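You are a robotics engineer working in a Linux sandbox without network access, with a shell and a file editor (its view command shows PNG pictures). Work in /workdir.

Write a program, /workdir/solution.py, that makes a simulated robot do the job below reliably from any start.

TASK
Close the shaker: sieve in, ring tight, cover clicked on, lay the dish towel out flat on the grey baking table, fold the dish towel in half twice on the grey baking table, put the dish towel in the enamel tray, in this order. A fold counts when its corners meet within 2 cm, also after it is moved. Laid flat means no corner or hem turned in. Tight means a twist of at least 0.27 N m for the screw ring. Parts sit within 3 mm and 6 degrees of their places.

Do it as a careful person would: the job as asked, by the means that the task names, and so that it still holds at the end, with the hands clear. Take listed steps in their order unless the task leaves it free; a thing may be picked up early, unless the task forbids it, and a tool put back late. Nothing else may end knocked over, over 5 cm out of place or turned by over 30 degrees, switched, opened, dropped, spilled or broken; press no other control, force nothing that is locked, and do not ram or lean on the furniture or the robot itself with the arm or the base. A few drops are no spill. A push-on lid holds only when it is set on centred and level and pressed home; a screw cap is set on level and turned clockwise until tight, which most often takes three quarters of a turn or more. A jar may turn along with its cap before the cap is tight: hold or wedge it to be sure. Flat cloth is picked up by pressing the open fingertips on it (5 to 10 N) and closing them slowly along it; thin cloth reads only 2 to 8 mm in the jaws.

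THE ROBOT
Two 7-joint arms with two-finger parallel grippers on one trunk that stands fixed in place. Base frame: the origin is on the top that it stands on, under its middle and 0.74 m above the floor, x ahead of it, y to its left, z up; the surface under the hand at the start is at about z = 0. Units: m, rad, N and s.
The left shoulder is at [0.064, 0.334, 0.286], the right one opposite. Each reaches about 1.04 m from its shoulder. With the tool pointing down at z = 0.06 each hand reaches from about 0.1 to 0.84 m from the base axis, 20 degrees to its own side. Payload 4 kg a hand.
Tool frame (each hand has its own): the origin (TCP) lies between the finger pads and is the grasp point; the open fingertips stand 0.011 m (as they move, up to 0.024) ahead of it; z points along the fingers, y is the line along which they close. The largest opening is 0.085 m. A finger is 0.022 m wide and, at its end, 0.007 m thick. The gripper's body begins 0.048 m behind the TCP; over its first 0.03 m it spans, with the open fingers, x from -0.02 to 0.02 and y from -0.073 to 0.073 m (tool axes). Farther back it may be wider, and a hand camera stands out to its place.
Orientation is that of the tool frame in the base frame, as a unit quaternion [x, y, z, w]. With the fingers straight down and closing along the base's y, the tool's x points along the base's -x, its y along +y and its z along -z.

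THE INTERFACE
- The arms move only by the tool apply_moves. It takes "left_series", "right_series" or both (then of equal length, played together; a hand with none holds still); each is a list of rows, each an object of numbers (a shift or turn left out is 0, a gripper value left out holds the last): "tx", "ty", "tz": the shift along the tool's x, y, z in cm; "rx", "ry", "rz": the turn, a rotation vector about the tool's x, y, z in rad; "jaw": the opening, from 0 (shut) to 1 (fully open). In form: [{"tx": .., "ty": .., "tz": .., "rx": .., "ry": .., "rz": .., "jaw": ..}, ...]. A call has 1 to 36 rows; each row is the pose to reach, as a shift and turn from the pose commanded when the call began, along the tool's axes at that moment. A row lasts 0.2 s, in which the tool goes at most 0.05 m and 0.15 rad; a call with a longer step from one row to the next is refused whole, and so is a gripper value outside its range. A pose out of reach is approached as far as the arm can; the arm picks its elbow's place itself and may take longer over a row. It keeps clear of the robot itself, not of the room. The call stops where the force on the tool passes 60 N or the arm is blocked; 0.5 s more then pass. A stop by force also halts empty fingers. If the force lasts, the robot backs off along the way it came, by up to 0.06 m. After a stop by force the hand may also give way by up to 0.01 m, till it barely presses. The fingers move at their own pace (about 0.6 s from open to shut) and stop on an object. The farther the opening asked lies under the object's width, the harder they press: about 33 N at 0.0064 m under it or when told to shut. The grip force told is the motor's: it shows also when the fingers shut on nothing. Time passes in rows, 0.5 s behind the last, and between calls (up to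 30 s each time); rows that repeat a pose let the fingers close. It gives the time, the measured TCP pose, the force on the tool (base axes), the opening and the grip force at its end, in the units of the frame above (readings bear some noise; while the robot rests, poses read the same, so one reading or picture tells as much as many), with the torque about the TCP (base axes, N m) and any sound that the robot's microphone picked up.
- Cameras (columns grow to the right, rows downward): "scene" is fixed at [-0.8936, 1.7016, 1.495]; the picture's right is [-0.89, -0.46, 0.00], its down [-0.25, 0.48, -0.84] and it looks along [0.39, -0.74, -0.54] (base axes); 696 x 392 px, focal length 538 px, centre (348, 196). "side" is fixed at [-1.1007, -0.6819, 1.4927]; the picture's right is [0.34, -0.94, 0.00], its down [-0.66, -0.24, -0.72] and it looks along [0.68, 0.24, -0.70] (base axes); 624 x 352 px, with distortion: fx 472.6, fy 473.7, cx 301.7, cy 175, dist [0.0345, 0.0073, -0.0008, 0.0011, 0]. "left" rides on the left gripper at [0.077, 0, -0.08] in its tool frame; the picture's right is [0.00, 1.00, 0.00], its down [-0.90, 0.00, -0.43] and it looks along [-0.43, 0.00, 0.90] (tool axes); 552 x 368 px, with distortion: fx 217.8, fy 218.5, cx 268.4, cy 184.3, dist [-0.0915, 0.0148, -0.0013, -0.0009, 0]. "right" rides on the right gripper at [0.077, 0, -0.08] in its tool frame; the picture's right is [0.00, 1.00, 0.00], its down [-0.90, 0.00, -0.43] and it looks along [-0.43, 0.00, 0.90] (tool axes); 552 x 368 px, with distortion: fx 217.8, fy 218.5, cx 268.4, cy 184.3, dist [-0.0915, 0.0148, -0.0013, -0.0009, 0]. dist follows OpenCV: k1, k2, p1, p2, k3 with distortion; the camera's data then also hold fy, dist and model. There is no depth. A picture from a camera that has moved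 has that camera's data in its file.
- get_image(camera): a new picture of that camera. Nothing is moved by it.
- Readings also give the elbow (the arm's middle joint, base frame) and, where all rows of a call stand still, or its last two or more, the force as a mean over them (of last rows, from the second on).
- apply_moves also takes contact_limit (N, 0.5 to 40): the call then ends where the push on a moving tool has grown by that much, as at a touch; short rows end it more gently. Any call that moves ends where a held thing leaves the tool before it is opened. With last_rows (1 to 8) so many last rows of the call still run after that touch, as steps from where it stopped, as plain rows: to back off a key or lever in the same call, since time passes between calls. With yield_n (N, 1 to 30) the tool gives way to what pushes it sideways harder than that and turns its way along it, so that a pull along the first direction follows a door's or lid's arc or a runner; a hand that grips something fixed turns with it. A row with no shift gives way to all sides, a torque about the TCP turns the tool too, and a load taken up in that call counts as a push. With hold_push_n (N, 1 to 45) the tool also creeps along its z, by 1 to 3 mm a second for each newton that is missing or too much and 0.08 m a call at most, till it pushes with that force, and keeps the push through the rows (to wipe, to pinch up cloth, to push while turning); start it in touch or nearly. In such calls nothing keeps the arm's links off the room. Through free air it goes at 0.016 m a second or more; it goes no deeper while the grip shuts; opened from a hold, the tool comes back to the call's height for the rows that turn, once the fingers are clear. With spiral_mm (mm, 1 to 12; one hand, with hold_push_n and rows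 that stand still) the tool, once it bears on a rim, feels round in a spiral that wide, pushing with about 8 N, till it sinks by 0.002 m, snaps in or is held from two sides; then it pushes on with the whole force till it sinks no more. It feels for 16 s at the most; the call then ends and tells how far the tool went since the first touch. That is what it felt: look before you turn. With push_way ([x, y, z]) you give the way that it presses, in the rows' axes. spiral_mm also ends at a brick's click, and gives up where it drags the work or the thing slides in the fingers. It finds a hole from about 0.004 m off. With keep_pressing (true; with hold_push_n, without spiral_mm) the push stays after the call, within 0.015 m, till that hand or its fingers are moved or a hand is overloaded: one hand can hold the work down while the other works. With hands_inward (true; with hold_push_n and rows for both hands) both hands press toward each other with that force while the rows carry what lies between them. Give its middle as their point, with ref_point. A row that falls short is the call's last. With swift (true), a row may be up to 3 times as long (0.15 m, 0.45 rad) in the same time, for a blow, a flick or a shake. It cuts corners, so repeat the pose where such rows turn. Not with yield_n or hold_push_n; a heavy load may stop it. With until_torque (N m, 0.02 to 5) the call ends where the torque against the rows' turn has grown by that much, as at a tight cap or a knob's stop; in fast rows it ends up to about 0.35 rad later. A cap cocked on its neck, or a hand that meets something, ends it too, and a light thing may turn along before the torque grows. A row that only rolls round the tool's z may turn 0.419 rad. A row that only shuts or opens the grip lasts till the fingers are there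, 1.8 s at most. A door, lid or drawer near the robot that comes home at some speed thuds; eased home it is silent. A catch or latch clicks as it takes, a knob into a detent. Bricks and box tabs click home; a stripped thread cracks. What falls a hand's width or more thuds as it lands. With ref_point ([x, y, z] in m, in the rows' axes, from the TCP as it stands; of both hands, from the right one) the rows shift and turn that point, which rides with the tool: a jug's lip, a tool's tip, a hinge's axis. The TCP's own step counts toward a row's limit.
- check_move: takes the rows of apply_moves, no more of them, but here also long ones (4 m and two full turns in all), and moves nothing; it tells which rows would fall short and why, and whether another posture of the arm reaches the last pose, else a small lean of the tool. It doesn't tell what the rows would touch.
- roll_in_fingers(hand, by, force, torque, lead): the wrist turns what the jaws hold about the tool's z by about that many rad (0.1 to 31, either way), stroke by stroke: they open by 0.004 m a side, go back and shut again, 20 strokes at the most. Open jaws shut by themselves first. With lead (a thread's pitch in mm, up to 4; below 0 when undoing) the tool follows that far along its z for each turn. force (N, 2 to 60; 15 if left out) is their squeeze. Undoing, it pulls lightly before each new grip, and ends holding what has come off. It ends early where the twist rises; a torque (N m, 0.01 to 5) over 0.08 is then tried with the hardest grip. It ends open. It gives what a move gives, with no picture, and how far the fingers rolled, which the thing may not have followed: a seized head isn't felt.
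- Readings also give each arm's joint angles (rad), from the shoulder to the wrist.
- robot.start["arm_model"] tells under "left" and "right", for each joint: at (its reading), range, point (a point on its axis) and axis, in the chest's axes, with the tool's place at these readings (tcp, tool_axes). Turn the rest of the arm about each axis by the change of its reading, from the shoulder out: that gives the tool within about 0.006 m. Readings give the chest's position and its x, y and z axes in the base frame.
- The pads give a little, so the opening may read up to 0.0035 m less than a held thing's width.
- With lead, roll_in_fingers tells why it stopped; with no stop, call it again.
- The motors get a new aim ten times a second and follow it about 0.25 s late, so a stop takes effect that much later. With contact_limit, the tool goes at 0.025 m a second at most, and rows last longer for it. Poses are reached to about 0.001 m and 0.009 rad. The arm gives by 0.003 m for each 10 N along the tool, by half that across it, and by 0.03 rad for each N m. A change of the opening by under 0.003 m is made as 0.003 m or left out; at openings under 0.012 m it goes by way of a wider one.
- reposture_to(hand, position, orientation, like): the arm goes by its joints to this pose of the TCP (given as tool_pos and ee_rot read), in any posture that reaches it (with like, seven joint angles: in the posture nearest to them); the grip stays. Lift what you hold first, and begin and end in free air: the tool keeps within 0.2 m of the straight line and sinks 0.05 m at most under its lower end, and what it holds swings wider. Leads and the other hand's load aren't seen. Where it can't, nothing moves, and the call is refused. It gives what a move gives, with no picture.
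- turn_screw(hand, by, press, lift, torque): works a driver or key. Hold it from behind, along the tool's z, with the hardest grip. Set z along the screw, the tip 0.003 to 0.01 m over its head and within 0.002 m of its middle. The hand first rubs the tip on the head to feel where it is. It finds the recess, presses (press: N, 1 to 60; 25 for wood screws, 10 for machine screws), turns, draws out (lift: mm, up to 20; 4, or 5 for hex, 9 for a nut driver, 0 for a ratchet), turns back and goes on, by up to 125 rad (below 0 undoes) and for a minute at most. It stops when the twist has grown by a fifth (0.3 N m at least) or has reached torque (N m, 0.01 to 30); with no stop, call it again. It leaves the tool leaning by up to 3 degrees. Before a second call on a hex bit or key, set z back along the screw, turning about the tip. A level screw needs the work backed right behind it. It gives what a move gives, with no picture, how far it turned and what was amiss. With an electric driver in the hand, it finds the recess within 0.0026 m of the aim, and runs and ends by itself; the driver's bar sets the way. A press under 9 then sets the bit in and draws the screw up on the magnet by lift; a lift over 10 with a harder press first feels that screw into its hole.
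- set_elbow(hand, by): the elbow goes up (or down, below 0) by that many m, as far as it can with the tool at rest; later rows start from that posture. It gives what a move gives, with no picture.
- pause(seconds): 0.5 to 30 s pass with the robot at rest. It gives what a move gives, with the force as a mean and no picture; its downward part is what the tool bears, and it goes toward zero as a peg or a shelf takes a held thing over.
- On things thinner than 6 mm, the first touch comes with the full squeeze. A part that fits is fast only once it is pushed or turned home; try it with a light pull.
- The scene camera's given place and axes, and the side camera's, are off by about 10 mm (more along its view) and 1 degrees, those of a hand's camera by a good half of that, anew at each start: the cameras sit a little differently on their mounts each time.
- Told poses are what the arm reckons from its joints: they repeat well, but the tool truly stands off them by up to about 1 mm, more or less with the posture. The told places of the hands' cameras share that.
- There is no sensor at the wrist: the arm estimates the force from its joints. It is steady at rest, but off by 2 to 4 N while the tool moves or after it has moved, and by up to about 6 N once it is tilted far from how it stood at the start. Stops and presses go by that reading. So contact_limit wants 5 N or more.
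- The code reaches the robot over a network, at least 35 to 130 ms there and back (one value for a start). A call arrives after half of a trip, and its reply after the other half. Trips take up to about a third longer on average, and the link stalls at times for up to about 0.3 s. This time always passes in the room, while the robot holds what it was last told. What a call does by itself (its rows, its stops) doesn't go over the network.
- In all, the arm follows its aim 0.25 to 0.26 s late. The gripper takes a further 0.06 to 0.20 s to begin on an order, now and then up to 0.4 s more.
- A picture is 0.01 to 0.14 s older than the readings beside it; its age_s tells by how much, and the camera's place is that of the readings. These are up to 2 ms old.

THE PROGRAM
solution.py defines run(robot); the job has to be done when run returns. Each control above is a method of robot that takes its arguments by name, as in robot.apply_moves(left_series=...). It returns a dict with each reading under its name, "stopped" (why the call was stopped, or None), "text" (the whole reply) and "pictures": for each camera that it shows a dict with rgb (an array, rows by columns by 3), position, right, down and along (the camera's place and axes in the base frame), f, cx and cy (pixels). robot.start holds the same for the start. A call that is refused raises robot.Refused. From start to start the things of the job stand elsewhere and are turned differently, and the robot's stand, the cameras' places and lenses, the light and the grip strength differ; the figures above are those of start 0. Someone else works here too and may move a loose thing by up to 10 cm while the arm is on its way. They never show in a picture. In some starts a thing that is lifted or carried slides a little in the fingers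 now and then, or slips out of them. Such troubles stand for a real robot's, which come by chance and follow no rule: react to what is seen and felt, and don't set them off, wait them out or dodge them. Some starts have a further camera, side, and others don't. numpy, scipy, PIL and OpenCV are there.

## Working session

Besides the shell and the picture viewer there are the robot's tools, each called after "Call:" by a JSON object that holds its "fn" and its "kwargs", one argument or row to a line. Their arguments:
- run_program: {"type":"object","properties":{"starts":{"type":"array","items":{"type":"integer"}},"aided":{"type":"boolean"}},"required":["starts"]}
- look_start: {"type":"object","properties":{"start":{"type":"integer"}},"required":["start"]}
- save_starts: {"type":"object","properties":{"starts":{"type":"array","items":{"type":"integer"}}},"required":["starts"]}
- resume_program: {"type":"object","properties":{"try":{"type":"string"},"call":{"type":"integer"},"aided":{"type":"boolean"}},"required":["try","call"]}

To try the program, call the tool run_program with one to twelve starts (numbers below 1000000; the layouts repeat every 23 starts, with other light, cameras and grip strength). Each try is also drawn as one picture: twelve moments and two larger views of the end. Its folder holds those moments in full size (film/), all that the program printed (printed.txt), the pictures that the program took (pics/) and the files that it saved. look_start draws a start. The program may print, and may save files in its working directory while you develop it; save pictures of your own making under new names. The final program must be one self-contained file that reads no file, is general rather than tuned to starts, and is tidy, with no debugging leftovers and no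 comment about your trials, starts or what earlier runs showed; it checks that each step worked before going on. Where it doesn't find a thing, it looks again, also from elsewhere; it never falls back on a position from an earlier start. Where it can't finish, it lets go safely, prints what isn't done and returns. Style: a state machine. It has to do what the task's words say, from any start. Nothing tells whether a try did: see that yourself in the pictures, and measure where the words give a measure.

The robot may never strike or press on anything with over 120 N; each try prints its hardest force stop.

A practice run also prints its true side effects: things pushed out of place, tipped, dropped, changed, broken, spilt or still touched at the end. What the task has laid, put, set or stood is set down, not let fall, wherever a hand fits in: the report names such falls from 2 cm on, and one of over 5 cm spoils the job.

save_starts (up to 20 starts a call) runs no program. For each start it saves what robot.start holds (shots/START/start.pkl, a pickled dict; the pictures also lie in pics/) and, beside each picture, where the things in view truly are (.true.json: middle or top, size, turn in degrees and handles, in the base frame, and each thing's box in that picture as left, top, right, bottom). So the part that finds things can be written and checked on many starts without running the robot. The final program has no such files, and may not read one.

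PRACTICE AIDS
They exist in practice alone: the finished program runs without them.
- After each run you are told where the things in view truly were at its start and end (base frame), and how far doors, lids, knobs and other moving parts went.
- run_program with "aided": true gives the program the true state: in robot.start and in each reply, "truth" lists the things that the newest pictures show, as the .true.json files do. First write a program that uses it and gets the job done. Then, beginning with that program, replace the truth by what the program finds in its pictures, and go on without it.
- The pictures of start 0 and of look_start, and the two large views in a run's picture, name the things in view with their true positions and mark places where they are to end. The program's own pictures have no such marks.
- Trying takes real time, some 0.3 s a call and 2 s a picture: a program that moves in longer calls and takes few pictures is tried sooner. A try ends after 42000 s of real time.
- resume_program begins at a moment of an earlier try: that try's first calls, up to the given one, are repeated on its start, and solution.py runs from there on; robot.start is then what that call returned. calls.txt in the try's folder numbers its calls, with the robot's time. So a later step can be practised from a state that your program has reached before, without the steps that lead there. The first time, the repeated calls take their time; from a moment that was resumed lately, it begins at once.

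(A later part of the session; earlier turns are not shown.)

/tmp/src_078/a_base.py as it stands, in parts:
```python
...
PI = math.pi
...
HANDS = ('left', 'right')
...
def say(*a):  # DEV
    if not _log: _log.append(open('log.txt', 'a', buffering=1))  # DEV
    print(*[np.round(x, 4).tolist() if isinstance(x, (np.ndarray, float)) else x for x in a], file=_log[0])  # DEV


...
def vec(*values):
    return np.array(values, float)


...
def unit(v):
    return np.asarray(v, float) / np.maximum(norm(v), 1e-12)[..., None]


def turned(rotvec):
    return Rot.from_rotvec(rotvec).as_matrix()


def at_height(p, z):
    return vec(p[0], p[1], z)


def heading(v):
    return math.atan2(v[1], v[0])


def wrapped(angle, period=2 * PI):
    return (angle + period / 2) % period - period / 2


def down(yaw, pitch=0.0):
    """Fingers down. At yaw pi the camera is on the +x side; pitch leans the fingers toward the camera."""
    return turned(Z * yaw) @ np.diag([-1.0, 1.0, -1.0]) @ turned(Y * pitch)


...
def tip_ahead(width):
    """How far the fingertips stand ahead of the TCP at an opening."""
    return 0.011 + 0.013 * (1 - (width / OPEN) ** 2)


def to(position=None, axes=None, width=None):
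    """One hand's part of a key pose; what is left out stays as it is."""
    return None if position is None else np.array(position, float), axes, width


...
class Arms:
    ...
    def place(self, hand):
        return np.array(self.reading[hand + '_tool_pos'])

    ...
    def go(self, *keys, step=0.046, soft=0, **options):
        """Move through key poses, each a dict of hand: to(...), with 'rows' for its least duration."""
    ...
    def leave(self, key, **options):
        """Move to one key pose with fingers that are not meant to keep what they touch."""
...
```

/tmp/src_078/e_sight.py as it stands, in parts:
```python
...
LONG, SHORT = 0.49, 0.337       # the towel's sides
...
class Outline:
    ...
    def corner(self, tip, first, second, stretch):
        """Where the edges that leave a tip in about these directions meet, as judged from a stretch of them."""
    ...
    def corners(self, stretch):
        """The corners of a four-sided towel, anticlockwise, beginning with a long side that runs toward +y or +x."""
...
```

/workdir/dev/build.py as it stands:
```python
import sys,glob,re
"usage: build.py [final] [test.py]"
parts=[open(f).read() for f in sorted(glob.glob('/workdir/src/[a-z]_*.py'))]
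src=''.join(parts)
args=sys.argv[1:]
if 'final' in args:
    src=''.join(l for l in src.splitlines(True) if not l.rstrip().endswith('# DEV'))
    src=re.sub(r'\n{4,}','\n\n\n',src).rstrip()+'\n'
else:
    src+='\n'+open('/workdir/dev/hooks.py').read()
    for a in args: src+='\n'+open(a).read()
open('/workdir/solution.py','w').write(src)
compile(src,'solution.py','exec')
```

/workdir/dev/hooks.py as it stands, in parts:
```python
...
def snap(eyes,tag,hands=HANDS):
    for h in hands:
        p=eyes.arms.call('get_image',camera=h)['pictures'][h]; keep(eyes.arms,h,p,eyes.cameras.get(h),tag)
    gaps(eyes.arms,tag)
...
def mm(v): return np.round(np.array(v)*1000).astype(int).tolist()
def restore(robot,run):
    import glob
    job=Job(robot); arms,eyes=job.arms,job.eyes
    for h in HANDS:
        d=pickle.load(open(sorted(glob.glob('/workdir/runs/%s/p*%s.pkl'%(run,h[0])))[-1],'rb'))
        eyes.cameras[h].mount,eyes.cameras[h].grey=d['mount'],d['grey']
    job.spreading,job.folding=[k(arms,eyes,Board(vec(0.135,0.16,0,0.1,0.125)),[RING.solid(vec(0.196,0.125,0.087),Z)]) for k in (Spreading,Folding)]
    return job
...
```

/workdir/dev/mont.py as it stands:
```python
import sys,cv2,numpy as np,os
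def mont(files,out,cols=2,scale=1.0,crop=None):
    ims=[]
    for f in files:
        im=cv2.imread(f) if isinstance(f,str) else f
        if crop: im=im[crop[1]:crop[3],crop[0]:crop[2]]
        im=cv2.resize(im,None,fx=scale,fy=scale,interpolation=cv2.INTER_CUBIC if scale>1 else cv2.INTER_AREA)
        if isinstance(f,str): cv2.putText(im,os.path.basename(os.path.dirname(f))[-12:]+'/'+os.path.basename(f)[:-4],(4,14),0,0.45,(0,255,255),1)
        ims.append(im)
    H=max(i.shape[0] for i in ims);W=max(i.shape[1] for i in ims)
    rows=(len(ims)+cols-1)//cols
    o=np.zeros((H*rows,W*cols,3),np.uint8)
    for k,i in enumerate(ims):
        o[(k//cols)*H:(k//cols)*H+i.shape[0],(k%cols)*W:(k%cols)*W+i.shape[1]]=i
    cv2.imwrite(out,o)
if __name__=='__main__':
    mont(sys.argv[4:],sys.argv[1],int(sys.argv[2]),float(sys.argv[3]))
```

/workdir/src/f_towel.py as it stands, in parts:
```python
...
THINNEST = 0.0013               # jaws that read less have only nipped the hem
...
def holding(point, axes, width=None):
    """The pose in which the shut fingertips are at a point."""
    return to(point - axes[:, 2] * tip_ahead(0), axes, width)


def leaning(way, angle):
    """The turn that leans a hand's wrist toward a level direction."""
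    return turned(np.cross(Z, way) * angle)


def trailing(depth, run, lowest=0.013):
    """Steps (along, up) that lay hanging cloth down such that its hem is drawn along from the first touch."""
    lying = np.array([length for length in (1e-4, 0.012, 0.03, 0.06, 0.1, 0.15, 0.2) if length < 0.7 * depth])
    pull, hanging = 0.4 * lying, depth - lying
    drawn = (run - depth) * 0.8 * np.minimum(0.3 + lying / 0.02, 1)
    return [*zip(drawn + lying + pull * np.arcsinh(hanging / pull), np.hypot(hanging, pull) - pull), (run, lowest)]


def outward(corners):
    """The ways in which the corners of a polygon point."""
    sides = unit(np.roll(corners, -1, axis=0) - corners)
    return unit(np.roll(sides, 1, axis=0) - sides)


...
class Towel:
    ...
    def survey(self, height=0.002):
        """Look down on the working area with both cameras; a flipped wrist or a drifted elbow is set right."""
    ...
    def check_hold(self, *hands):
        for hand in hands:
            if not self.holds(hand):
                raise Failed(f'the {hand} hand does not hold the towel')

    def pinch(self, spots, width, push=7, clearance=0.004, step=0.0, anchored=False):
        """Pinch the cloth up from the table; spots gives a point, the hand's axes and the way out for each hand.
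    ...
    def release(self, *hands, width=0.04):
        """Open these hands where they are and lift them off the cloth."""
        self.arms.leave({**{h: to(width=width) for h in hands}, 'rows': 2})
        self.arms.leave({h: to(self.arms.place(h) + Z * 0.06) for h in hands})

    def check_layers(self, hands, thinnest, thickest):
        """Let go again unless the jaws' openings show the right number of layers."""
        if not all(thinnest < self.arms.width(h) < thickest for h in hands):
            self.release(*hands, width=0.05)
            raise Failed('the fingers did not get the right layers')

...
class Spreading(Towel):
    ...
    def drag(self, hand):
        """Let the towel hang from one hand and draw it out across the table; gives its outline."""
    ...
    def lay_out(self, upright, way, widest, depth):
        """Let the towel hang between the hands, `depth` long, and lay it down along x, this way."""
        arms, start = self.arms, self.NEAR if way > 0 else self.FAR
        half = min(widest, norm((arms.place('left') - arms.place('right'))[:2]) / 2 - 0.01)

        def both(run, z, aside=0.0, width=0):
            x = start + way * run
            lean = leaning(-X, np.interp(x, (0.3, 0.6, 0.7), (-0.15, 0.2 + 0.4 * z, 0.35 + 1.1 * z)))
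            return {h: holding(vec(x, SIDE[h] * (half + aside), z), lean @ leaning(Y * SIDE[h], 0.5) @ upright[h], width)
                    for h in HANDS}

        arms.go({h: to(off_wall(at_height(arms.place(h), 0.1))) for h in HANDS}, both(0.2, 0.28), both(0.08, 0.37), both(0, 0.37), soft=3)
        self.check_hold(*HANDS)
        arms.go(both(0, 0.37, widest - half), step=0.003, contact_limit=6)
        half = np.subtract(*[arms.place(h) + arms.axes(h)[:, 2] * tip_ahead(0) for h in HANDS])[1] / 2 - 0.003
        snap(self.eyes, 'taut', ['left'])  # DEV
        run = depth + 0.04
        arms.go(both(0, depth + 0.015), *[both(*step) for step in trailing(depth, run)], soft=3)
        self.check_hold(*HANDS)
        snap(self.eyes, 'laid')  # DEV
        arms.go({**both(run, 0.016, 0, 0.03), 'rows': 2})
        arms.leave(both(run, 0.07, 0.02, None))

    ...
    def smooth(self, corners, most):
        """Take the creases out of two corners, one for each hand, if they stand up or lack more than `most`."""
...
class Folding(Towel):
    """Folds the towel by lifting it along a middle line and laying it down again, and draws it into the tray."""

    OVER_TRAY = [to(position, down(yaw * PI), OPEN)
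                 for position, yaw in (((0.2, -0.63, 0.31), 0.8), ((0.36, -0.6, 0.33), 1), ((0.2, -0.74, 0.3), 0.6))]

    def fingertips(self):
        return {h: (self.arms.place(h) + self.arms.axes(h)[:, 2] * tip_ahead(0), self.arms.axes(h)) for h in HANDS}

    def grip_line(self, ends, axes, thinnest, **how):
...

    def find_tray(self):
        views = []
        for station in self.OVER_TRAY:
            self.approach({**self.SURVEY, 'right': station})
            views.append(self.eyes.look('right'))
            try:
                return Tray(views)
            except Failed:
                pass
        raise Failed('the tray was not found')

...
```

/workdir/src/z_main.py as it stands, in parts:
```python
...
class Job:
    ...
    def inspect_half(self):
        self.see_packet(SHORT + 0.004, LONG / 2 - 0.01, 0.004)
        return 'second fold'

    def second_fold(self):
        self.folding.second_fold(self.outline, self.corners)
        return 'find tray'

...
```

```bash
cd /workdir; sed -n '/STATE second fold/,$p' runs/079*/log.txt | cut -c1-200; ls runs/079*/ | grep png | tr '\n' ' '
```

```text
STATE second fold call 33 t 518.9
ENDS [456, 136, 0] [449, -101, 0]
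34 apply t=522.9(5) l [0.4555, 0.1208, 0.0858] F[0.9, 0.2, 2.0] w0.0464 g0 r [0.4481, -0.0855, 0.0856] F[-2.3, -0.7, 1.1] w0.0461 g0
35 apply t=523.9(3) l [0.4554, 0.1198, 0.0267] F[-1.2, -1.0, 1.8] w0.0464 g0 r [0.4506, -0.0842, 0.0265] F[-0.6, 1.7, 0.2] w0.0461 g0
36 apply t=526.4(19) l [0.4551, 0.0992, 0.0259] F[-1.0, 0.6, 8.0] w0.0040 g32 r [0.4517, -0.0645, 0.0256] F[-1.8, -1.0, 5.3] w0.0104 g31
GAPS shut (618 -106 1) (609 -108 1) (300 -99 1) (310 -101 4) 01:9 32:10 03:308 12:309 02:318 13:299 0.43
39 apply t=528.5(15) l [0.4544, 0.0994, 0.0322] F[-1.1, 0.0, 0.4] w0.0040 g31 r [0.4505, -0.0638, 0.0316] F[-2.0, 0.9, -0.5] w0.0032 g5
40 apply t=533.5(35) l [0.333, 0.187, 0.2141] F[2.4, -0.4, 0.0] w0.0040 g31 r [0.4952, 0.203, 0.2125] F[-2.1, 1.6, 0.1] w0.0029 g5
GAPS apex (526 252 68) (498 228 77) (518 193 4) (530 170 62) 01:37 32:63 03:82 12:83 02:87 13:67 0.17
43 apply t=537.1(25) l [0.361, -0.0834, 0.0336] F[0.6, 0.8, -1.2] w0.0040 g31 r [0.5242, -0.0698, 0.0299] F[-3.4, 5.3, 1.2] w0.0032 g4
GAPS landed (543 93 1) (499 61 3) (499 130 1) (548 33 1) 01:54 32:108 03:60 12:69 02:57 13:56 0.25
45 apply t=538.2(6) l [0.361, -0.0833, 0.0362] F[0.4, 0.2, -1.8] w0.0253 g0 r [0.5232, -0.0702, 0.0325] F[-3.9, 4.7, 0.1] w0.0253 g0
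46 apply t=540.0(7) l [0.3627, -0.113, 0.0969] F[0.9, 0.6, -2.6] w0.0253 g0 r [0.5269, -0.1049, 0.0918] F[-3.7, 2.6, -0.2] w0.0253 g0
STATE find tray call 46 t 540.0
47 apply t=544.7(7) l [0.4909, 0.1812, 0.2786] F[0.3, 1.4, 0.4] w0.0851 g0 r [0.1999, -0.6299, 0.3096] F[-0.7, 1.5, -0.6] w0.0851 g0
48 pic p048r
TRAY [0.137, -0.551, 0.0] -10 0.7281
STATE inspect quarter call 48 t 544.7
49 apply t=549.4(7) l [0.4894, 0.1795, 0.2792] F[-0.3, 2.0, -0.3] w0.0851 g0 r [0.4909, -0.1798, 0.2798] F[-1.5, -0.5, 0.3] w0.0851 g0
50 pic p050l
51 pic p051r
GAPS survey (542 102 1) (499 61 3) (499 130 1) (548 33 1) 01:59 32:108 03:69 12:69 02:51 13:56 0.25
FAILED inspect quarter the corners do not meet
52 apply t=551.5(2) l [0.4898, 0.1795, 0.2795] F[0.7, 1.5, -0.6] w0.0400 g0 r [0.4909, -0.1803, 0.2806] F[-1.4, -0.7, 0.6] w0.0403 g0
STATE inspect call 52 t 551.5
film.png p002l.png p003map.png p003r.png p005r.png p007r.png p014r.png p016r.png p021lshut.png p022rshut.png p025lapex.png p026rapex.png p028rlanded.png p032l.png p033map.png p033r.png p037lshut.png p038rshut.png p041lapex.png p042rapex.png p044rlanded.png p048r.png p050l.png p051map.png p051r.png 
```

```bash
cd /workdir && R=runs/079_start4; python3 dev/mont.py /tmp/m.png 2 1.2 $R/p037lshut.png $R/p038rshut.png $R/p041lapex.png $R/p042rapex.png $R/p044rlanded.png $R/p050l.png
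```

```text
(no output)
```

View /tmp/m.png

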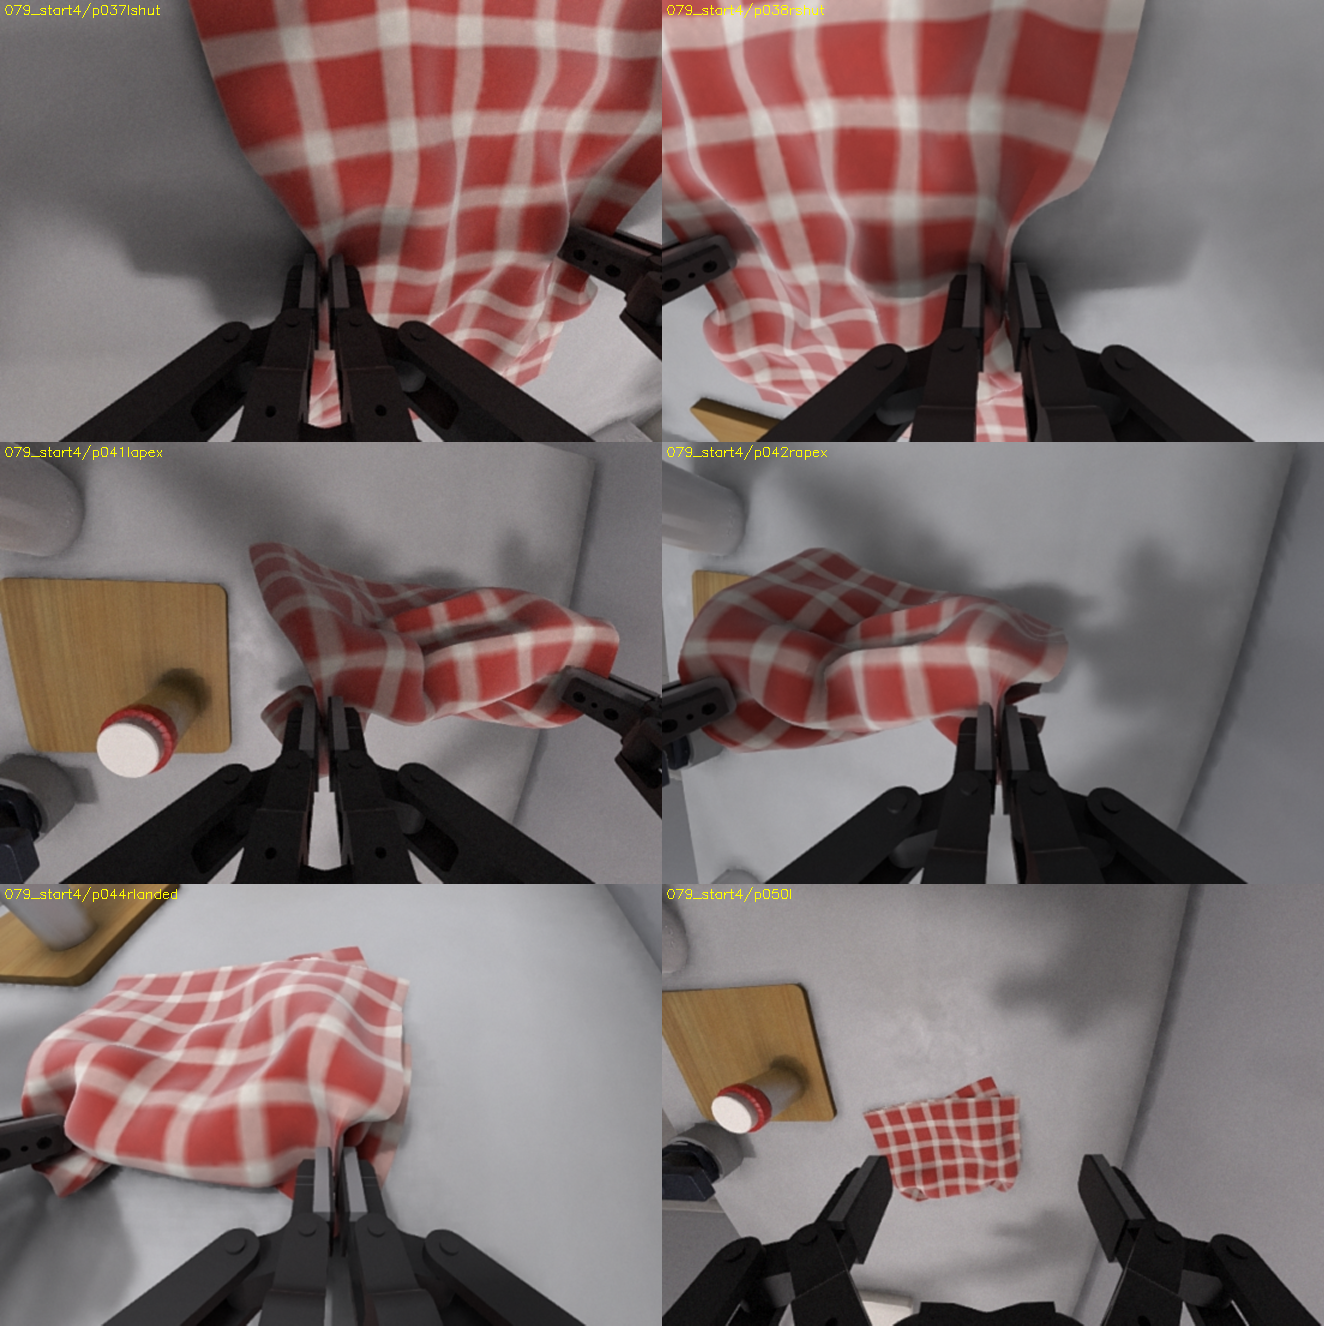

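```bash
cd /workdir && for r in runs/0[3-7]*; do n=$(grep -c "GAPS" $r/log.txt 2>/dev/null); l=$(grep "GAPS" $r/log.txt 2>/dev/null | awk '{v=$NF; if (v>0.2 && v<0.31) print}' | grep -E "landed|survey|towed" | sed -E 's/\([^)]*\) ?//g' | awk '{split($7,a,":"); split($8,b,":"); if (a[2]<90 && b[2]<90) print}' | cut -c6-60 | tr '\n' '|'); [ -n "$l" ] && echo "$(basename $r): $l" | cut -c1-330; done
```

```text
058_start6: landed 01:12 32:22 03:35 12:20 02:29 13:32 0.25|survey 01:13 32:20 03:33 12:21 02:29 13:30 0.27|
060_start6: landed 01:10 32:21 03:25 12:6 02:15 13:24 0.24|survey 01:11 32:18 03:23 12:6 02:15 13:22 0.26|towed 01:14 32:15 03:30 12:14 02:27 13:23 0.24|survey 01:14 32:15 03:30 12:13 02:27 13:22 0.26|
064_start6: landed 01:8 32:24 03:26 12:7 02:14 13:25 0.24|survey 01:8 32:21 03:23 12:7 02:15 13:22 0.26|towed 01:7 32:18 03:26 12:17 02:23 13:24 0.25|survey 01:8 32:18 03:27 12:17 02:24 13:24 0.26|
065_start6: survey 01:8 32:23 03:29 12:12 02:20 13:26 0.26|
066_start6: survey 01:10 32:23 03:32 12:13 02:23 13:27 0.26|
077_start4: landed 01:3 32:53 03:58 12:13 02:9 13:60 0.26|survey 01:4 32:52 03:57 12:13 02:9 13:59 0.27|survey 01:4 32:52 03:57 12:13 02:9 13:59 0.27|
078_start4: landed 01:3 32:60 03:29 12:36 02:38 13:31 0.27|survey 01:3 32:61 03:29 12:36 02:38 13:31 0.28|
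079_start4: landed 01:54 32:108 03:60 12:69 02:57 13:56 0.25|survey 01:59 32:108 03:69 12:69 02:51 13:56 0.25|
```

```bash
cd /workdir && grep -n "def \|\"\"\"" dev/f_towel_v1.py | cut -c1-190 | tail -40
```

```text
5:def touching(point, axes, width, clearance):
6:    """Where the TCP stands when the lowest corners of the pads are just over a point of the table."""
10:def leaned(axes, angle):
11:    """A hand's axes with the fingers leaning further toward +x."""
15:def pinch_axes(hand, point, way=None):
16:    """A hand's axes for a pinch at a point of the table, closing along `way` if the arm reaches there upright."""
26:    """Untangles, spreads and folds the towel on the free part of the table in front of both arms."""
32:    def __init__(self, arms, eyes):
38:    def take_posture(self):
42:    def outline(self, *hands):
47:    def clear(self, tip):
48:        """Whether the fingers have room round a tip."""
51:    def survey(self):
52:        """Look down on the working area with both cameras."""
56:    def find(self):
57:        """Points of the towel, wherever it lies."""
68:    def check_hold(self, *hands):
73:    def shake(self, hands, stroke):
77:    def pinch(self, spots, width, push=7, clearance=0.003, before=()):
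78:        """Pinch the cloth up from the table; spots gives a point and the hand's axes for each hand."""
86:    def pinch_tips(self, tips):
93:    def take_edge(self):
94:        """Grip the towel anywhere at its edge; tells with which hand."""
109:    def drag(self, hand):
110:        """Let the towel hang from one hand and draw it out across the table; gives the tip that trails behind."""
113:        def pose(y, z, pitch):
128:    def untangle(self):
129:        """Hand over hand until two corners are held that lie far apart, then lay the towel out by them."""
145:    def spread(self, ends):
146:        """Lift the towel by the ends of a long hem and lay it out anew."""
150:    def lay_out(self):
151:        """Let the towel hang taut between the hands, lay it down toward the robot and brush the held corners flat."""
155:        def both(x, z, lean, aside=0.0):
```

```bash
cd /workdir && cat > dev/t.py <<'E'
def edge_spots(corners, i, j, inset, w0):
    # i: crease corner (left), j: double corner (right)
    along=unit(corners[j]-corners[i]); out=unit(np.cross(Z,along)); out*=np.sign(out@(corners[i]-corners.mean(axis=0)))
    P={'left':corners[i]+along*0.032,'right':corners[j]-along*0.038}
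    return P,out,{h:(P[h]-out*(inset-w0/2), down(heading(along)+(0 if h=='left' else PI)), out) for h in HANDS}
def run(robot):
    job=restore(robot,'068_start4'); job.until=620; job.stop=('inspect corners',); job.run('inspect')
    job.spreading.smooth([('right',(job.corners[3],outward(job.corners)[3]))],0.0125)
    job.flaws=np.zeros(4,bool); job.stop=('untangle','spread','inspect','second fold'); job.run('inspect corners')
    f,arms,eyes=job.folding,job.arms,job.eyes
    def named(c):
        return dict(zip(('nr','nl','fr','fl'),[int(np.argmax(c@v)) for v in((-1,-1,0),(-1,1,0),(1,-1,0),(1,1,0))]))
    c=job.corners; n=named(c)
    # trial at the near edge
    P,out,spots=edge_spots(c,n['nl'],n['nr'],0.034,0.040)
    f.pinch(spots,0.040,8,0.005,step=0.002,anchored=True)
    arms.leave({**{h: to(arms.place(h)+Z*0.009,width=0) for h in HANDS},'rows':4})
    arms.leave({h: to(arms.place(h)+Z*0.04-out*0.01) for h in HANDS}); snap(eyes,'up')
    arms.leave({h: to(arms.place(h)-Z*0.04+out*0.01) for h in HANDS})
    f.release(*HANDS); snap(eyes,'back')
    job.inspect_half(); c=job.corners; n=named(c)
    P,out,spots=edge_spots(c,n['fl'],n['fr'],0.033,0.040)
    Q,qout,_=edge_spots(c,n['nl'],n['nr'],0.033,0.040)
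    say('P',mm(P['left']),mm(P['right']),'Q',mm(Q['left']),mm(Q['right']))
    f.pinch(spots,0.040,8,0.005,step=0.002,anchored=True)
    arms.leave({**{h: to(arms.place(h)+Z*0.009,width=0) for h in HANDS},'rows':4})
    held=f.fingertips()
    def key(u,z,width=None,lean=0):
        return {h: holding(at_height(p+(Q[h]-qout*0.028-p)*u,z),leaning(qout,lean)@a,width) for h,(p,a) in held.items()}
    arms.go(key(0.1,0.04),key(0.4,0.11),key(0.55,0.11,lean=0.1),soft=3); snap(eyes,'apex')
    arms.go(key(0.9,0.04,lean=0.3),key(1,0.012,lean=0.3),soft=3); snap(eyes,'landed')
    arms.leave({**key(1,0.012,0.035,0.3),'rows':3}); snap(eyes,'open')
    arms.leave(key(1.06,0.07,None,0.3)); snap(eyes,'off')
    f.survey(0.008)
E
python3 dev/build.py dev/t.py
```

```text
(no output)
```

Call:
{"fn": "resume_program", "kwargs": {
  "try": "068_start4",
  "call": 256,
  "aided": true
}}

```text
start 4: the program ran to its end; ended at 557 s after 72 calls; force stops 0; side effects: none; picture: runs/080_start4/film.png
truly, at the start (base frame, m): sieve top middle [0.263, 0.23, 0.018], turned -85.0 degrees; screw ring middle [0.047, 0.229, 0.02], turned -90.0 degrees; dust cover middle [0.08, 0.115, 0.019], turned -90.0 degrees; dish towel middle [0.194, -0.237, 0.025], its own corners [[0.267, -0.345, 0.001], [0.157, -0.23, 0.001], [0.082, -0.209, 0.013], [0.257, -0.311, 0.041]], 16% lying open; grey baking table top [0.33, -0.23, 0.0], turned 90.0 degrees; towel tray top [0.133, -0.55, 0.004], turned -100.0 degrees; enamel tray middle [0.133, -0.55, 0.014], turned -100.0 degrees
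truly, at the end (base frame, m): screw ring middle [0.194, 0.125, 0.094], turned 44.0 degrees; dust cover middle [0.194, 0.125, 0.108], turned -121.0 degrees; dish towel middle [0.358, 0.017, 0.004], its own corners [[0.268, -0.098, 0.01], [0.314, -0.088, 0.027], [0.274, -0.093, 0.001], [0.273, -0.1, 0.003]], 26% lying open; grey baking table top [0.33, -0.23, 0.0], turned 90.0 degrees; towel tray top [0.133, -0.55, 0.004], turned -100.0 degrees; shaker can middle [0.194, 0.125, 0.055], turned -103.0 degrees; small drying board middle [0.136, 0.161, 0.006], turned -90.0 degrees
truly, parts that move: pink mailer back wall turns from 90 (shut) to 0 (open) degrees: -0 at the start, -0 to -0 on the way, -0 at the end; pink mailer lid turns from 90 (shut) to 0 (open) degrees: -0 at the start, -0 to -0 on the way, -0 at the end; pink mailer left outer wall turns from 90 (shut) to 0 (open) degrees: 0 at the start, 0 to 0 on the way, 0 at the end; pink mailer right outer wall turns from 90 (shut) to 0 (open) degrees: -0 at the start, -0 to -0 on the way, -0 at the end; pink mailer front wall turns from 90 (shut) to 0 (open) degrees: 0 at the start, 0 to 0 on the way, 0 at the end; pink mailer right wall top turns from 90 (shut) to 0 (open) degrees: 0 at the start, 0 to 0 on the way, 0 at the end; pink mailer right front ear turns from 90 (shut) to 0 (open) degrees: -0 at the start, -0 to -0 on the way, -0 at the end; pink mailer right lid wing turns from 90 (shut) to 0 (open) degrees: 0 at the start, 0 to 0 on the way, 0 at the end
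```

```bash
cd /workdir; sed -n '/STATE inspect half/,$p' runs/080*/log.txt | cut -c1-170; ls runs/080*/ | grep png | tr '\n' ' '
```

```text
STATE inspect half call 30 t 517.0
31 apply t=520.5(9) l [0.4895, 0.18, 0.2793] F[0.6, 1.2, 0.1] w0.0848 g0 r [0.4892, -0.1808, 0.2794] F[-2.1, 1.0, -0.8] w0.0851 g0
32 pic p032l
33 pic p033r
GAPS survey (629 -101 1) (621 -103 1) (277 -98 1) (288 -101 3) 01:8 32:11 03:341 12:344 02:352 13:333 0.52
RECT [[277, -101], [622, -105], [625, 138], [282, 137]] sides [346, 243, 343, 238] bulge 5 skew 4 blunt [6, 4, 0, 3]
STATE second fold call 33 t 520.5
34 apply t=523.6(7) l [0.2938, 0.1068, 0.0859] F[-0.5, -0.1, 1.6] w0.0403 g0 r [0.2904, -0.0633, 0.0853] F[-0.8, 0.5, 0.8] w0.0400 g0
35 apply t=524.6(5) l [0.2952, 0.1047, 0.0261] F[-0.2, -0.5, 1.1] w0.0403 g0 r [0.2904, -0.0636, 0.0263] F[-1.7, -0.9, 0.7] w0.0400 g0
36 apply t=526.4(29) l [0.3129, 0.1029, 0.0251] F[-2.8, -0.7, 7.6] w0.0032 g10 r [0.3096, -0.0622, 0.0256] F[-3.1, 2.2, 8.3] w0.0040 g8
GAPS shut (623 -104 1) (615 -105 1) (310 -93 1) (301 -90 10) 01:8 32:13 03:322 12:305 02:313 13:314 0.46
39 apply t=528.5(31) l [0.3135, 0.1033, 0.0319] F[-1.4, -2.1, -0.4] w0.0032 g11 r [0.3101, -0.0631, 0.0315] F[-1.5, 3.3, -0.5] w0.0035 g7
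40 apply t=529.3(11) l [0.3232, 0.1037, 0.0724] F[0.4, -3.1, -1.0] w0.0032 g11 r [0.3199, -0.0634, 0.0718] F[-0.6, 3.9, -0.7] w0.0035 g7
GAPS up (623 -104 1) (615 -105 1) (321 -93 42) (312 -92 54) 01:8 32:15 03:315 12:297 02:304 13:307 0.44
43 apply t=530.3(12) l [0.3133, 0.1033, 0.0315] F[1.8, -3.2, 1.0] w0.0032 g11 r [0.3097, -0.0635, 0.032] F[-0.9, 2.4, 2.3] w0.0035 g7
44 apply t=531.7(19) l [0.3131, 0.1046, 0.0319] F[1.5, -0.5, 0.4] w0.0403 g0 r [0.3101, -0.0643, 0.0309] F[-0.8, 0.6, 2.0] w0.0397 g0
45 apply t=533.5(18) l [0.313, 0.1042, 0.0909] F[2.2, -1.0, 1.7] w0.0403 g0 r [0.3099, -0.0638, 0.0909] F[-0.8, -0.3, -0.6] w0.0397 g0
GAPS back (623 -104 1) (615 -105 1) (288 -98 1) (284 -101 4) 01:8 32:5 03:339 12:327 02:335 13:331 0.5
48 apply t=536.1(6) l [0.4897, 0.1795, 0.2805] F[0.8, 0.4, -0.2] w0.0851 g0 r [0.4902, -0.18, 0.2807] F[-2.3, -0.6, -0.5] w0.0848 g0
49 pic p049l
50 pic p050r
GAPS survey (623 -104 1) (615 -105 1) (288 -98 1) (284 -101 4) 01:8 32:5 03:339 12:327 02:335 13:331 0.5
RECT [[283, -102], [617, -104], [619, 136], [280, 135]] sides [333, 240, 339, 237] bulge 5 skew -1 blunt [8, 2, 1, 4]
P [619, 104, 0] [617, -66, 0] Q [280, 103, 0] [283, -64, 0]
51 apply t=539.6(8) l [0.5998, 0.1048, 0.0859] F[-0.8, 0.6, 0.0] w0.0400 g0 r [0.6, -0.0653, 0.0862] F[-3.0, 1.2, 0.1] w0.0400 g0
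52 apply t=540.4(2) l [0.6059, 0.1036, 0.0859] F[-0.2, 1.8, -0.1] w0.0397 g0 r [0.6055, -0.0666, 0.0859] F[-2.6, 0.4, 0.6] w0.0400 g0
53 apply t=541.4(4) l [0.6079, 0.1036, 0.0265] F[0.3, -0.5, 1.5] w0.0400 g0 r [0.6046, -0.0656, 0.0255] F[-1.5, 0.4, 0.7] w0.0400 g0
54 apply t=543.7(38) l [0.5902, 0.1013, 0.0251] F[2.3, -0.2, 7.6] w0.0032 g8 r [0.5883, -0.0642, 0.0255] F[0.8, 2.5, 8.0] w0.0045 g8
GAPS shut (594 -99 16) (587 -96 10) (286 -96 1) (283 -100 4) 01:9 32:5 03:311 12:301 02:308 13:304 0.46
57 apply t=546.5(41) l [0.5881, 0.1037, 0.0286] F[-1.4, -0.8, 2.2] w0.0032 g8 r [0.5861, -0.0662, 0.0286] F[-1.2, 2.0, 0.5] w0.0040 g9
58 apply t=548.6(26) l [0.4327, 0.1046, 0.1336] F[0.2, 1.8, 1.6] w0.0032 g8 r [0.4336, -0.0654, 0.1341] F[-1.1, 1.1, -1.1] w0.0040 g9
GAPS apex (440 -100 125) (434 -96 115) (286 -96 1) (283 -100 4) 01:12 32:5 03:198 12:186 02:197 13:187 0.29
61 apply t=550.8(31) l [0.3041, 0.1035, 0.0355] F[0.8, -0.9, 1.6] w0.0035 g9 r [0.306, -0.0644, 0.036] F[0.1, 1.1, 2.5] w0.0045 g10
GAPS landed (315 -99 29) (310 -95 16) (274 -94 1) (273 -98 2) 01:14 32:4 03:49 12:39 02:49 13:39 0.25
64 apply t=553.1(25) l [0.3031, 0.1024, 0.0353] F[0.1, -0.4, 0.7] w0.0355 g0 r [0.3059, -0.0643, 0.0352] F[-0.7, 0.2, 0.4] w0.0355 g0
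GAPS open (314 -93 37) (334 -94 12) (275 -94 1) (274 -100 2) 01:32 32:6 03:53 12:60 02:53 13:61 0.25
67 apply t=554.3(11) l [0.2876, 0.1035, 0.0935] F[0.7, -1.2, -1.3] w0.0355 g0 r [0.2904, -0.0635, 0.0938] F[-0.9, -0.4, 0.6] w0.0355 g0
GAPS off (268 -98 11) (314 -88 27) (274 -93 1) (273 -100 3) 01:49 32:7 03:9 12:47 02:12 13:48 0.26
70 apply t=557.1(8) l [0.4902, 0.1812, 0.2797] F[0.4, -0.9, -0.3] w0.0851 g0 r [0.4892, -0.1808, 0.2793] F[-1.5, 0.1, 0.0] w0.0851 g0
71 pic p071l
72 pic p072r
GAPS survey (268 -98 10) (314 -88 27) (274 -93 1) (273 -100 3) 01:50 32:7 03:8 12:47 02:11 13:48 0.26
film.png p002l.png p003map.png p003r.png p005r.png p007r.png p014r.png p016r.png p021lshut.png p022rshut.png p025lapex.png p026rapex.png p028rlanded.png p032l.png p033map.png p033r.png p037lshut.png p038rshut.png p041lup.png p042rup.png p046lback.png p047rback.png p049l.png p050map.png p050r.png p055lshut.png p056rshut.png p059lapex.png p060rapex.png p062llanded.png p063rlanded.png p065lopen.png p066ropen.png p068loff.png p069roff.png p071l.png p072map.png p072r.png 
```

```bash
cd /workdir && R=runs/080_start4; python3 dev/mont.py /tmp/m.png 3 0.84 $R/p038rshut.png $R/p042rup.png $R/p047rback.png $R/p056rshut.png $R/p060rapex.png $R/p063rlanded.png $R/p066ropen.png $R/p069roff.png $R/p068loff.png $R/p062llanded.png $R/p071l.png $R/p072r.png
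```

```text
(no output)
```

View /tmp/m.png

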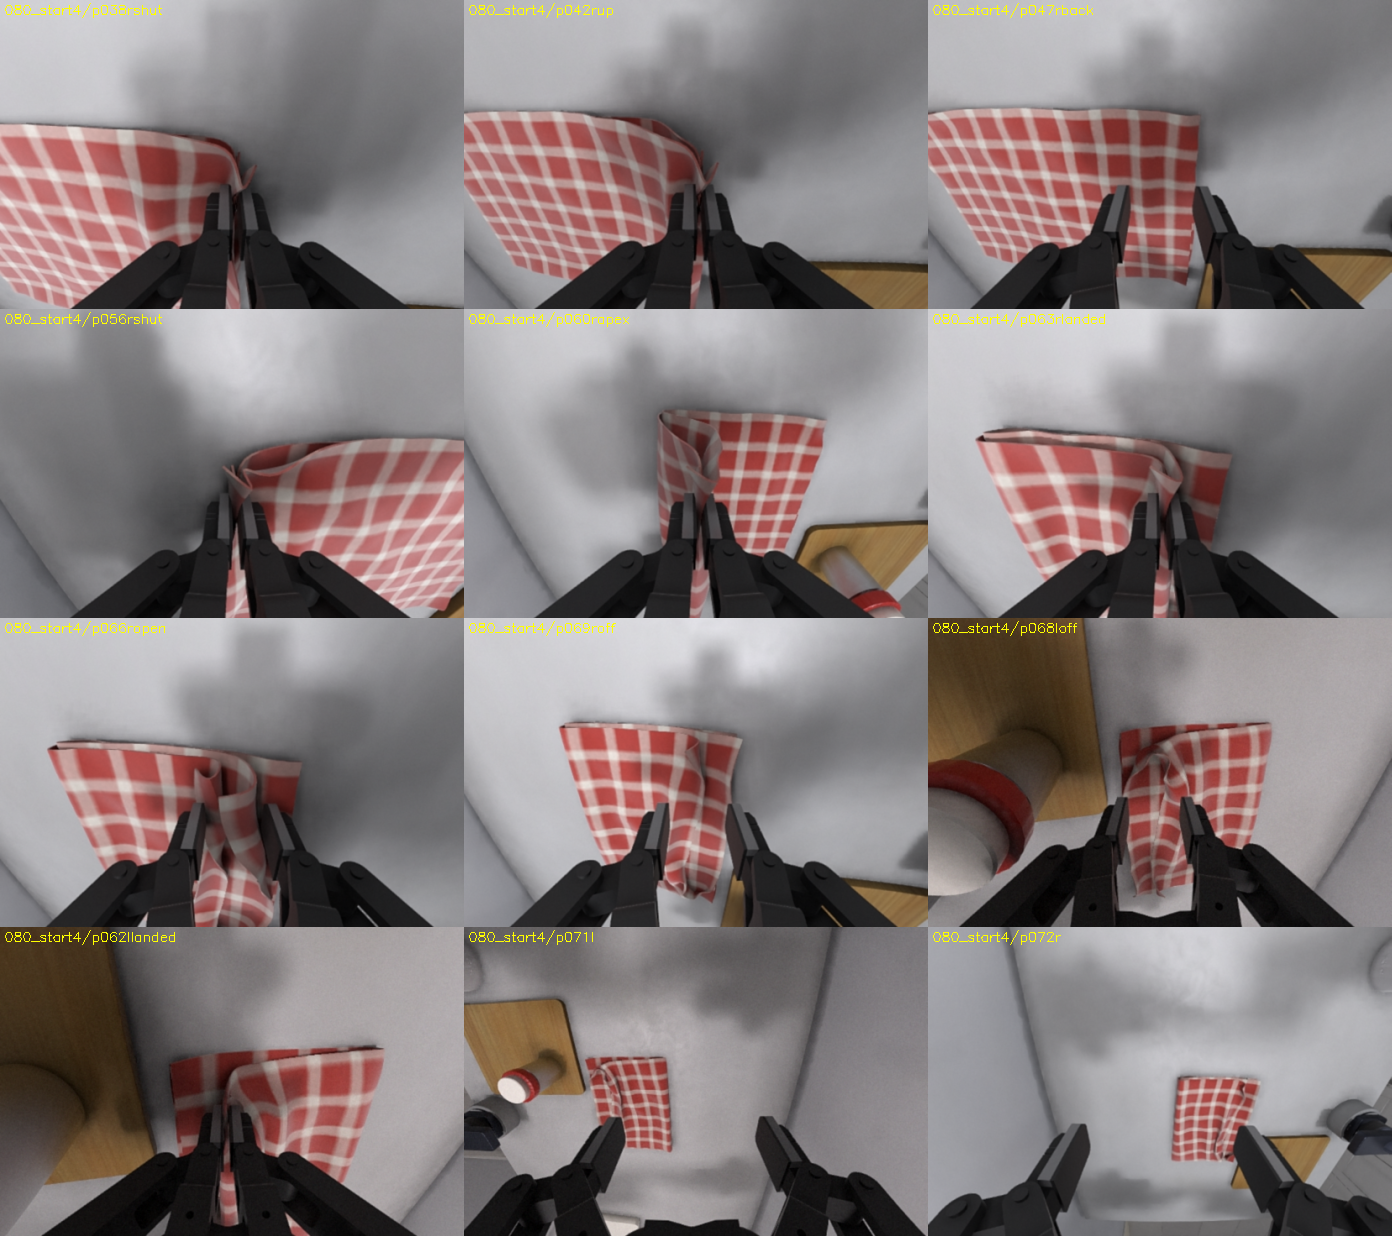

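```bash
cd /workdir && head -3 runs/080_start4/calls.txt; grep -n "" runs/080_start4/calls.txt | sed -n '254,260p;284,294p' | cut -c1-120; wc -l runs/080_start4/calls.txt; cat src/b_view.py | sed -n 1,160p | grep -n "def \|class "
```

```text
1 3.5 s reposture_to
2 3.6 s get_image
3 14.5 s reposture_to
254:254 470.0 s apply_moves
255:255 470.1 s get_image
256:256 470.3 s get_image
257:257 473.2 s apply_moves
258:258 473.3 s get_image
259:259 473.4 s get_image
260:260 475.9 s apply_moves
284:284 514.8 s get_image
285:285 515.8 s apply_moves
286:286 517.0 s apply_moves
287:287 520.5 s apply_moves
288:288 520.6 s get_image
289:289 520.8 s get_image
290:290 523.6 s apply_moves
291:291 524.6 s apply_moves
292:292 526.4 s apply_moves
293:293 526.5 s get_image
294:294 526.6 s get_image
328 runs/080_start4/calls.txt
4:class Camera:
7:    def __init__(self):
11:class View:
14:    def __init__(self, picture, camera, tool=None, load=None):
34:    def place(self):
38:    def axes(self):
41:    def project(self, points):
51:    def rays(self, pixels):
56:    def on_plane(self, pixels, height):
60:    def clear(self, solids=(), margin=3):
78:def sample(image, pixels):
86:def blobs(mask, least=1):
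92:def pixels_of(mask):
96:def edge_normals(view, points, along):
103:def nearest_edges(image, pixels, normals, reach):
117:def fit_outline(guess, outline, sights, reaches, prior, faint=0.05):
134:        def misses(v):
145:class Eyes:
148:    def __init__(self, arms):
151:    def look(self, hand, load=None):
157:    def look_from(self, hand, position, axes, load=None):
```

```bash
cd /workdir && python3 - <<'E'
p='src/f_towel.py'; s=open(p).read()
s=s.replace('''def trailing(depth, run, lowest=0.013):
    """Steps (along, up) that lay hanging cloth down such that its hem is drawn along from the first touch."""
    lying = np.array([length for length in (1e-4, 0.012, 0.03, 0.06, 0.1, 0.15, 0.2) if length < 0.7 * depth])
    pull, hanging = 0.4 * lying, depth - lying
    drawn = (run - depth) * 0.8 * np.minimum(0.3 + lying / 0.02, 1)
    return [*zip(drawn + lying + pull * np.arcsinh(hanging / pull), np.hypot(hanging, pull) - pull), (run, lowest)]
''','''def catenary(length, pull):
    """How far along and up a length of cloth reaches from the table; pull is the length that weighs as much as the drag."""
    return pull * np.arcsinh(length / pull), np.hypot(length, pull) - pull


def trailing(depth, run, most=0.7):
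    """Steps (along, up) that lay most of hanging cloth down such that its hem is drawn along from the first touch."""
    lying = np.array([length for length in (1e-4, 0.012, 0.03, 0.06, 0.1, 0.15, 0.2) if length < most * depth])
    along, up = catenary(depth - lying, 0.4 * lying)
    return list(zip((run - depth) * 0.8 * np.minimum(0.3 + lying / 0.02, 1) + lying + along, up))
''')
s=s.replace("*[both(*step) for step in trailing(depth, run)], soft=3)","*[both(*step) for step in trailing(depth, run)], both(run, 0.013), soft=3)")
i=s.index('    def fingertips(self):'); j=s.index('    def find_tray(')
s=s[:i]+'''    def take_up(self, spots, thinnest, width, **how):
        """Pinch the towel up with both hands. Gives the middle between their fingertips, and key poses for that point."""
        arms = self.arms
        self.pinch(spots, width, **how)
        arms.leave({**{h: to(arms.place(h) + Z * 0.009, width=0) for h in HANDS}, 'rows': 4})
        self.check_layers(HANDS, thinnest, 0.008)
        held = {h: (arms.place(h) + arms.axes(h)[:, 2] * tip_ahead(0), arms.axes(h)) for h in HANDS}
        middle = sum(point for point, _ in held.values()) / 2

        def both(place, z, turn, tilt=np.eye(3), width=0, back=0.0):
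            spin = turned(Z * turn)
            return {h: holding(at_height(place + spin @ (point - middle), z) + tilt[:, 2] * back, tilt @ spin @ axes, width)
                    for h, (point, axes) in held.items()}

        return middle * [1, 1, 0], both

    def first_fold(self, outline, corners):
        """Lift the towel by its middle line and lay it down again: the short hems meet, with the crease on the left."""
        arms, ends = self.arms, {'left': outline.middle(*corners[:2]), 'right': outline.middle(*corners[2:])}
        back, far = unit(ends['right'] - ends['left']), ends['left'][0]
        outs, turn = {'left': -back, 'right': back}, -heading(-back)
        off_the_wall = {'left': np.interp(far, (0.65, 0.7), (0.25, 0.6)), 'right': np.interp(far, (0.65, 0.7), (0, 0.55))}
        spots = {h: (ends[h] - outs[h] * 0.017, leaning(back, off_the_wall[h]) @ down(heading(back)), outs[h]) for h in HANDS}
        middle, both = self.take_up(spots, THINNEST, 0.046, push=10, clearance=0.003)
        depth, start = LONG / 2 - 0.012, vec(0.46, -0.203, 0)
        run = depth + 0.085

        def key(along, up, **fingers):
            return both(start + Y * along, up, turn, leaning(Y, np.interp(along / run, (0.3, 1, 1.05, 1.08), (0.18, 0.6, 0.6, 0.36))), **fingers)

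        arms.go(both(middle, depth * 0.8, 0), both(middle, depth + 0.028, 0), key(0, depth + 0.028), soft=3)
        self.check_hold(*HANDS)
        snap(self.eyes, 'apex', ['right'])  # DEV
        arms.go(*[key(*step) for step in trailing(depth, run)], key(run, 0.013), key(run + 0.015, 0.013), soft=3)
        self.check_hold(*HANDS)
        arms.leave({**key(run + 0.015, 0.018, width=0.025), 'rows': 2})
        arms.leave(key(run + 0.025, 0.02, width=None, back=0.06))

    def free_edge(self, place):
        """The near and the far corner of the edge that lies along x about here, with the cloth to its right."""
        outline = self.outline(*HANDS, centre=place, reach=(0.18, 0.09), height=0.003)
        return [outline.corner(outline.points[np.argmax(outline.points @ (Y + way))], -way, -Y, (0.02, 0.08)) for way in (-X, X)]

    def second_fold(self, corners):
        """Lift the half towel by its far edge and turn it. Lay its free half down, and the held half back over that.

        The held edge stays the same side up, so that it is not turned in; the new crease ends up on the right.
        """
        arms, along = self.arms, unit(corners[2] - corners[1])
        out, points = np.cross(along, Z), {'left': corners[2] - along * 0.032, 'right': corners[1] + along * 0.038}
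        spots = {h: (points[h] - out * 0.013, down(heading(along)), out) for h in HANDS}
        middle, both = self.take_up(spots, 0.0026, 0.04, push=8, clearance=0.005, step=0.002, anchored=True)
        inset, beside = 0.03, (middle - corners[1]) @ along
        depth, start, turn = SHORT - inset, vec(0.44, 0.145, 0), wrapped(PI - heading(along))

        def key(along, up):
            return both(start - Y * along, up, turn, leaning(-Y, np.interp(up, (0.15, 0.3), (0, 0.45))))

        arms.go(both(middle - out * 0.07, 0.2, 0), both(vec(0.46, 0.03, 0), depth + 0.025, turn / 2, leaning(-Y, 0.3)),
                key(0, depth + 0.025), soft=3)
        self.check_hold(*HANDS)
        snap(self.eyes, 'apex')  # DEV
        arms.go(*[key(*step) for step in trailing(depth, depth + 0.05, 0.5)], key(0.28, 0.095), key(0.235, 0.12), soft=3)
        near, far = self.free_edge(start - Y * 0.05)
        say('EDGE', mm(near), mm(far), 'beside', mm(beside))  # DEV
        along = unit(near - far)
        edge, inside, turn = far + along * beside, np.cross(Z, along), turn + wrapped(heading(along) - PI)
        lengths = np.linspace(SHORT / 2 - inset, 0.02, 6)
        steps = [both(edge + inside * (inset + length - reach), up + 0.008, turn) for length in lengths for reach, up in [catenary(length, 0.012)]]
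        arms.go(*steps[:3], soft=3); snap(self.eyes, 'mid', ['right']); steps = steps[3:]  # DEV
        arms.go(*steps, both(edge + inside * inset, 0.011, turn), soft=3)
        self.check_hold(*HANDS)
        snap(self.eyes, 'landed')  # DEV
        self.release(*HANDS)

'''+s[j:]
s=s.replace('"""Folds the towel by lifting it along a middle line and laying it down again, and draws it into the tray."""','"""Folds the towel twice and draws it into the tray."""')
open(p,'w').write(s)
p='src/z_main.py'; s=open(p).read()
s=s.replace("self.folding.second_fold(self.outline, self.corners)","self.folding.second_fold(self.corners)")
open(p,'w').write(s)
E
cat > dev/t.py <<'E'
def run(robot):
    job=restore(robot,'068_start4'); job.until=620; job.stop=('untangle','spread','inspect'); job.run('inspect half')
E
python3 dev/build.py dev/t.py && cat /tmp/ik.py | head -30
```

```text
src=open('/tmp/h.py').read().split("if __name__")[0]; exec(src)
st=pickle.load(open('/workdir/shots/0/start.pkl','rb'))
ch={h:Chain(st,h) for h in HANDS}
print(np.round(ch['left'].range,2).tolist())
way=unit(vec(0.1,-1,0))
for h,pts in (('left',[((0.455,0.1,0.003),0,0),((0.33,0.2,0.19),1.47,0.2),((0.355,-0.065,0.016),1.47,0.7),((0.355,-0.065,0.016),1.47,0.9)]),('right',[((0.455,-0.065,0.003),0,0),((0.50,0.21,0.19),1.47,0.2),((0.525,-0.05,0.016),1.47,0.9)])):
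  for y0 in (PI,0):
    for p,t,l in pts:
        pos,ax,_=holding(vec(*p),leaning(way,l)@down(y0+t)); q=ch[h].posture(pos,ax); e=ch[h].forward(q)
        print(h,round(y0,1),p,t,l,np.round(q,2),'err',mm(norm(e[0]-pos)),'clear',mm(room_clearance(pos,ax)))
```

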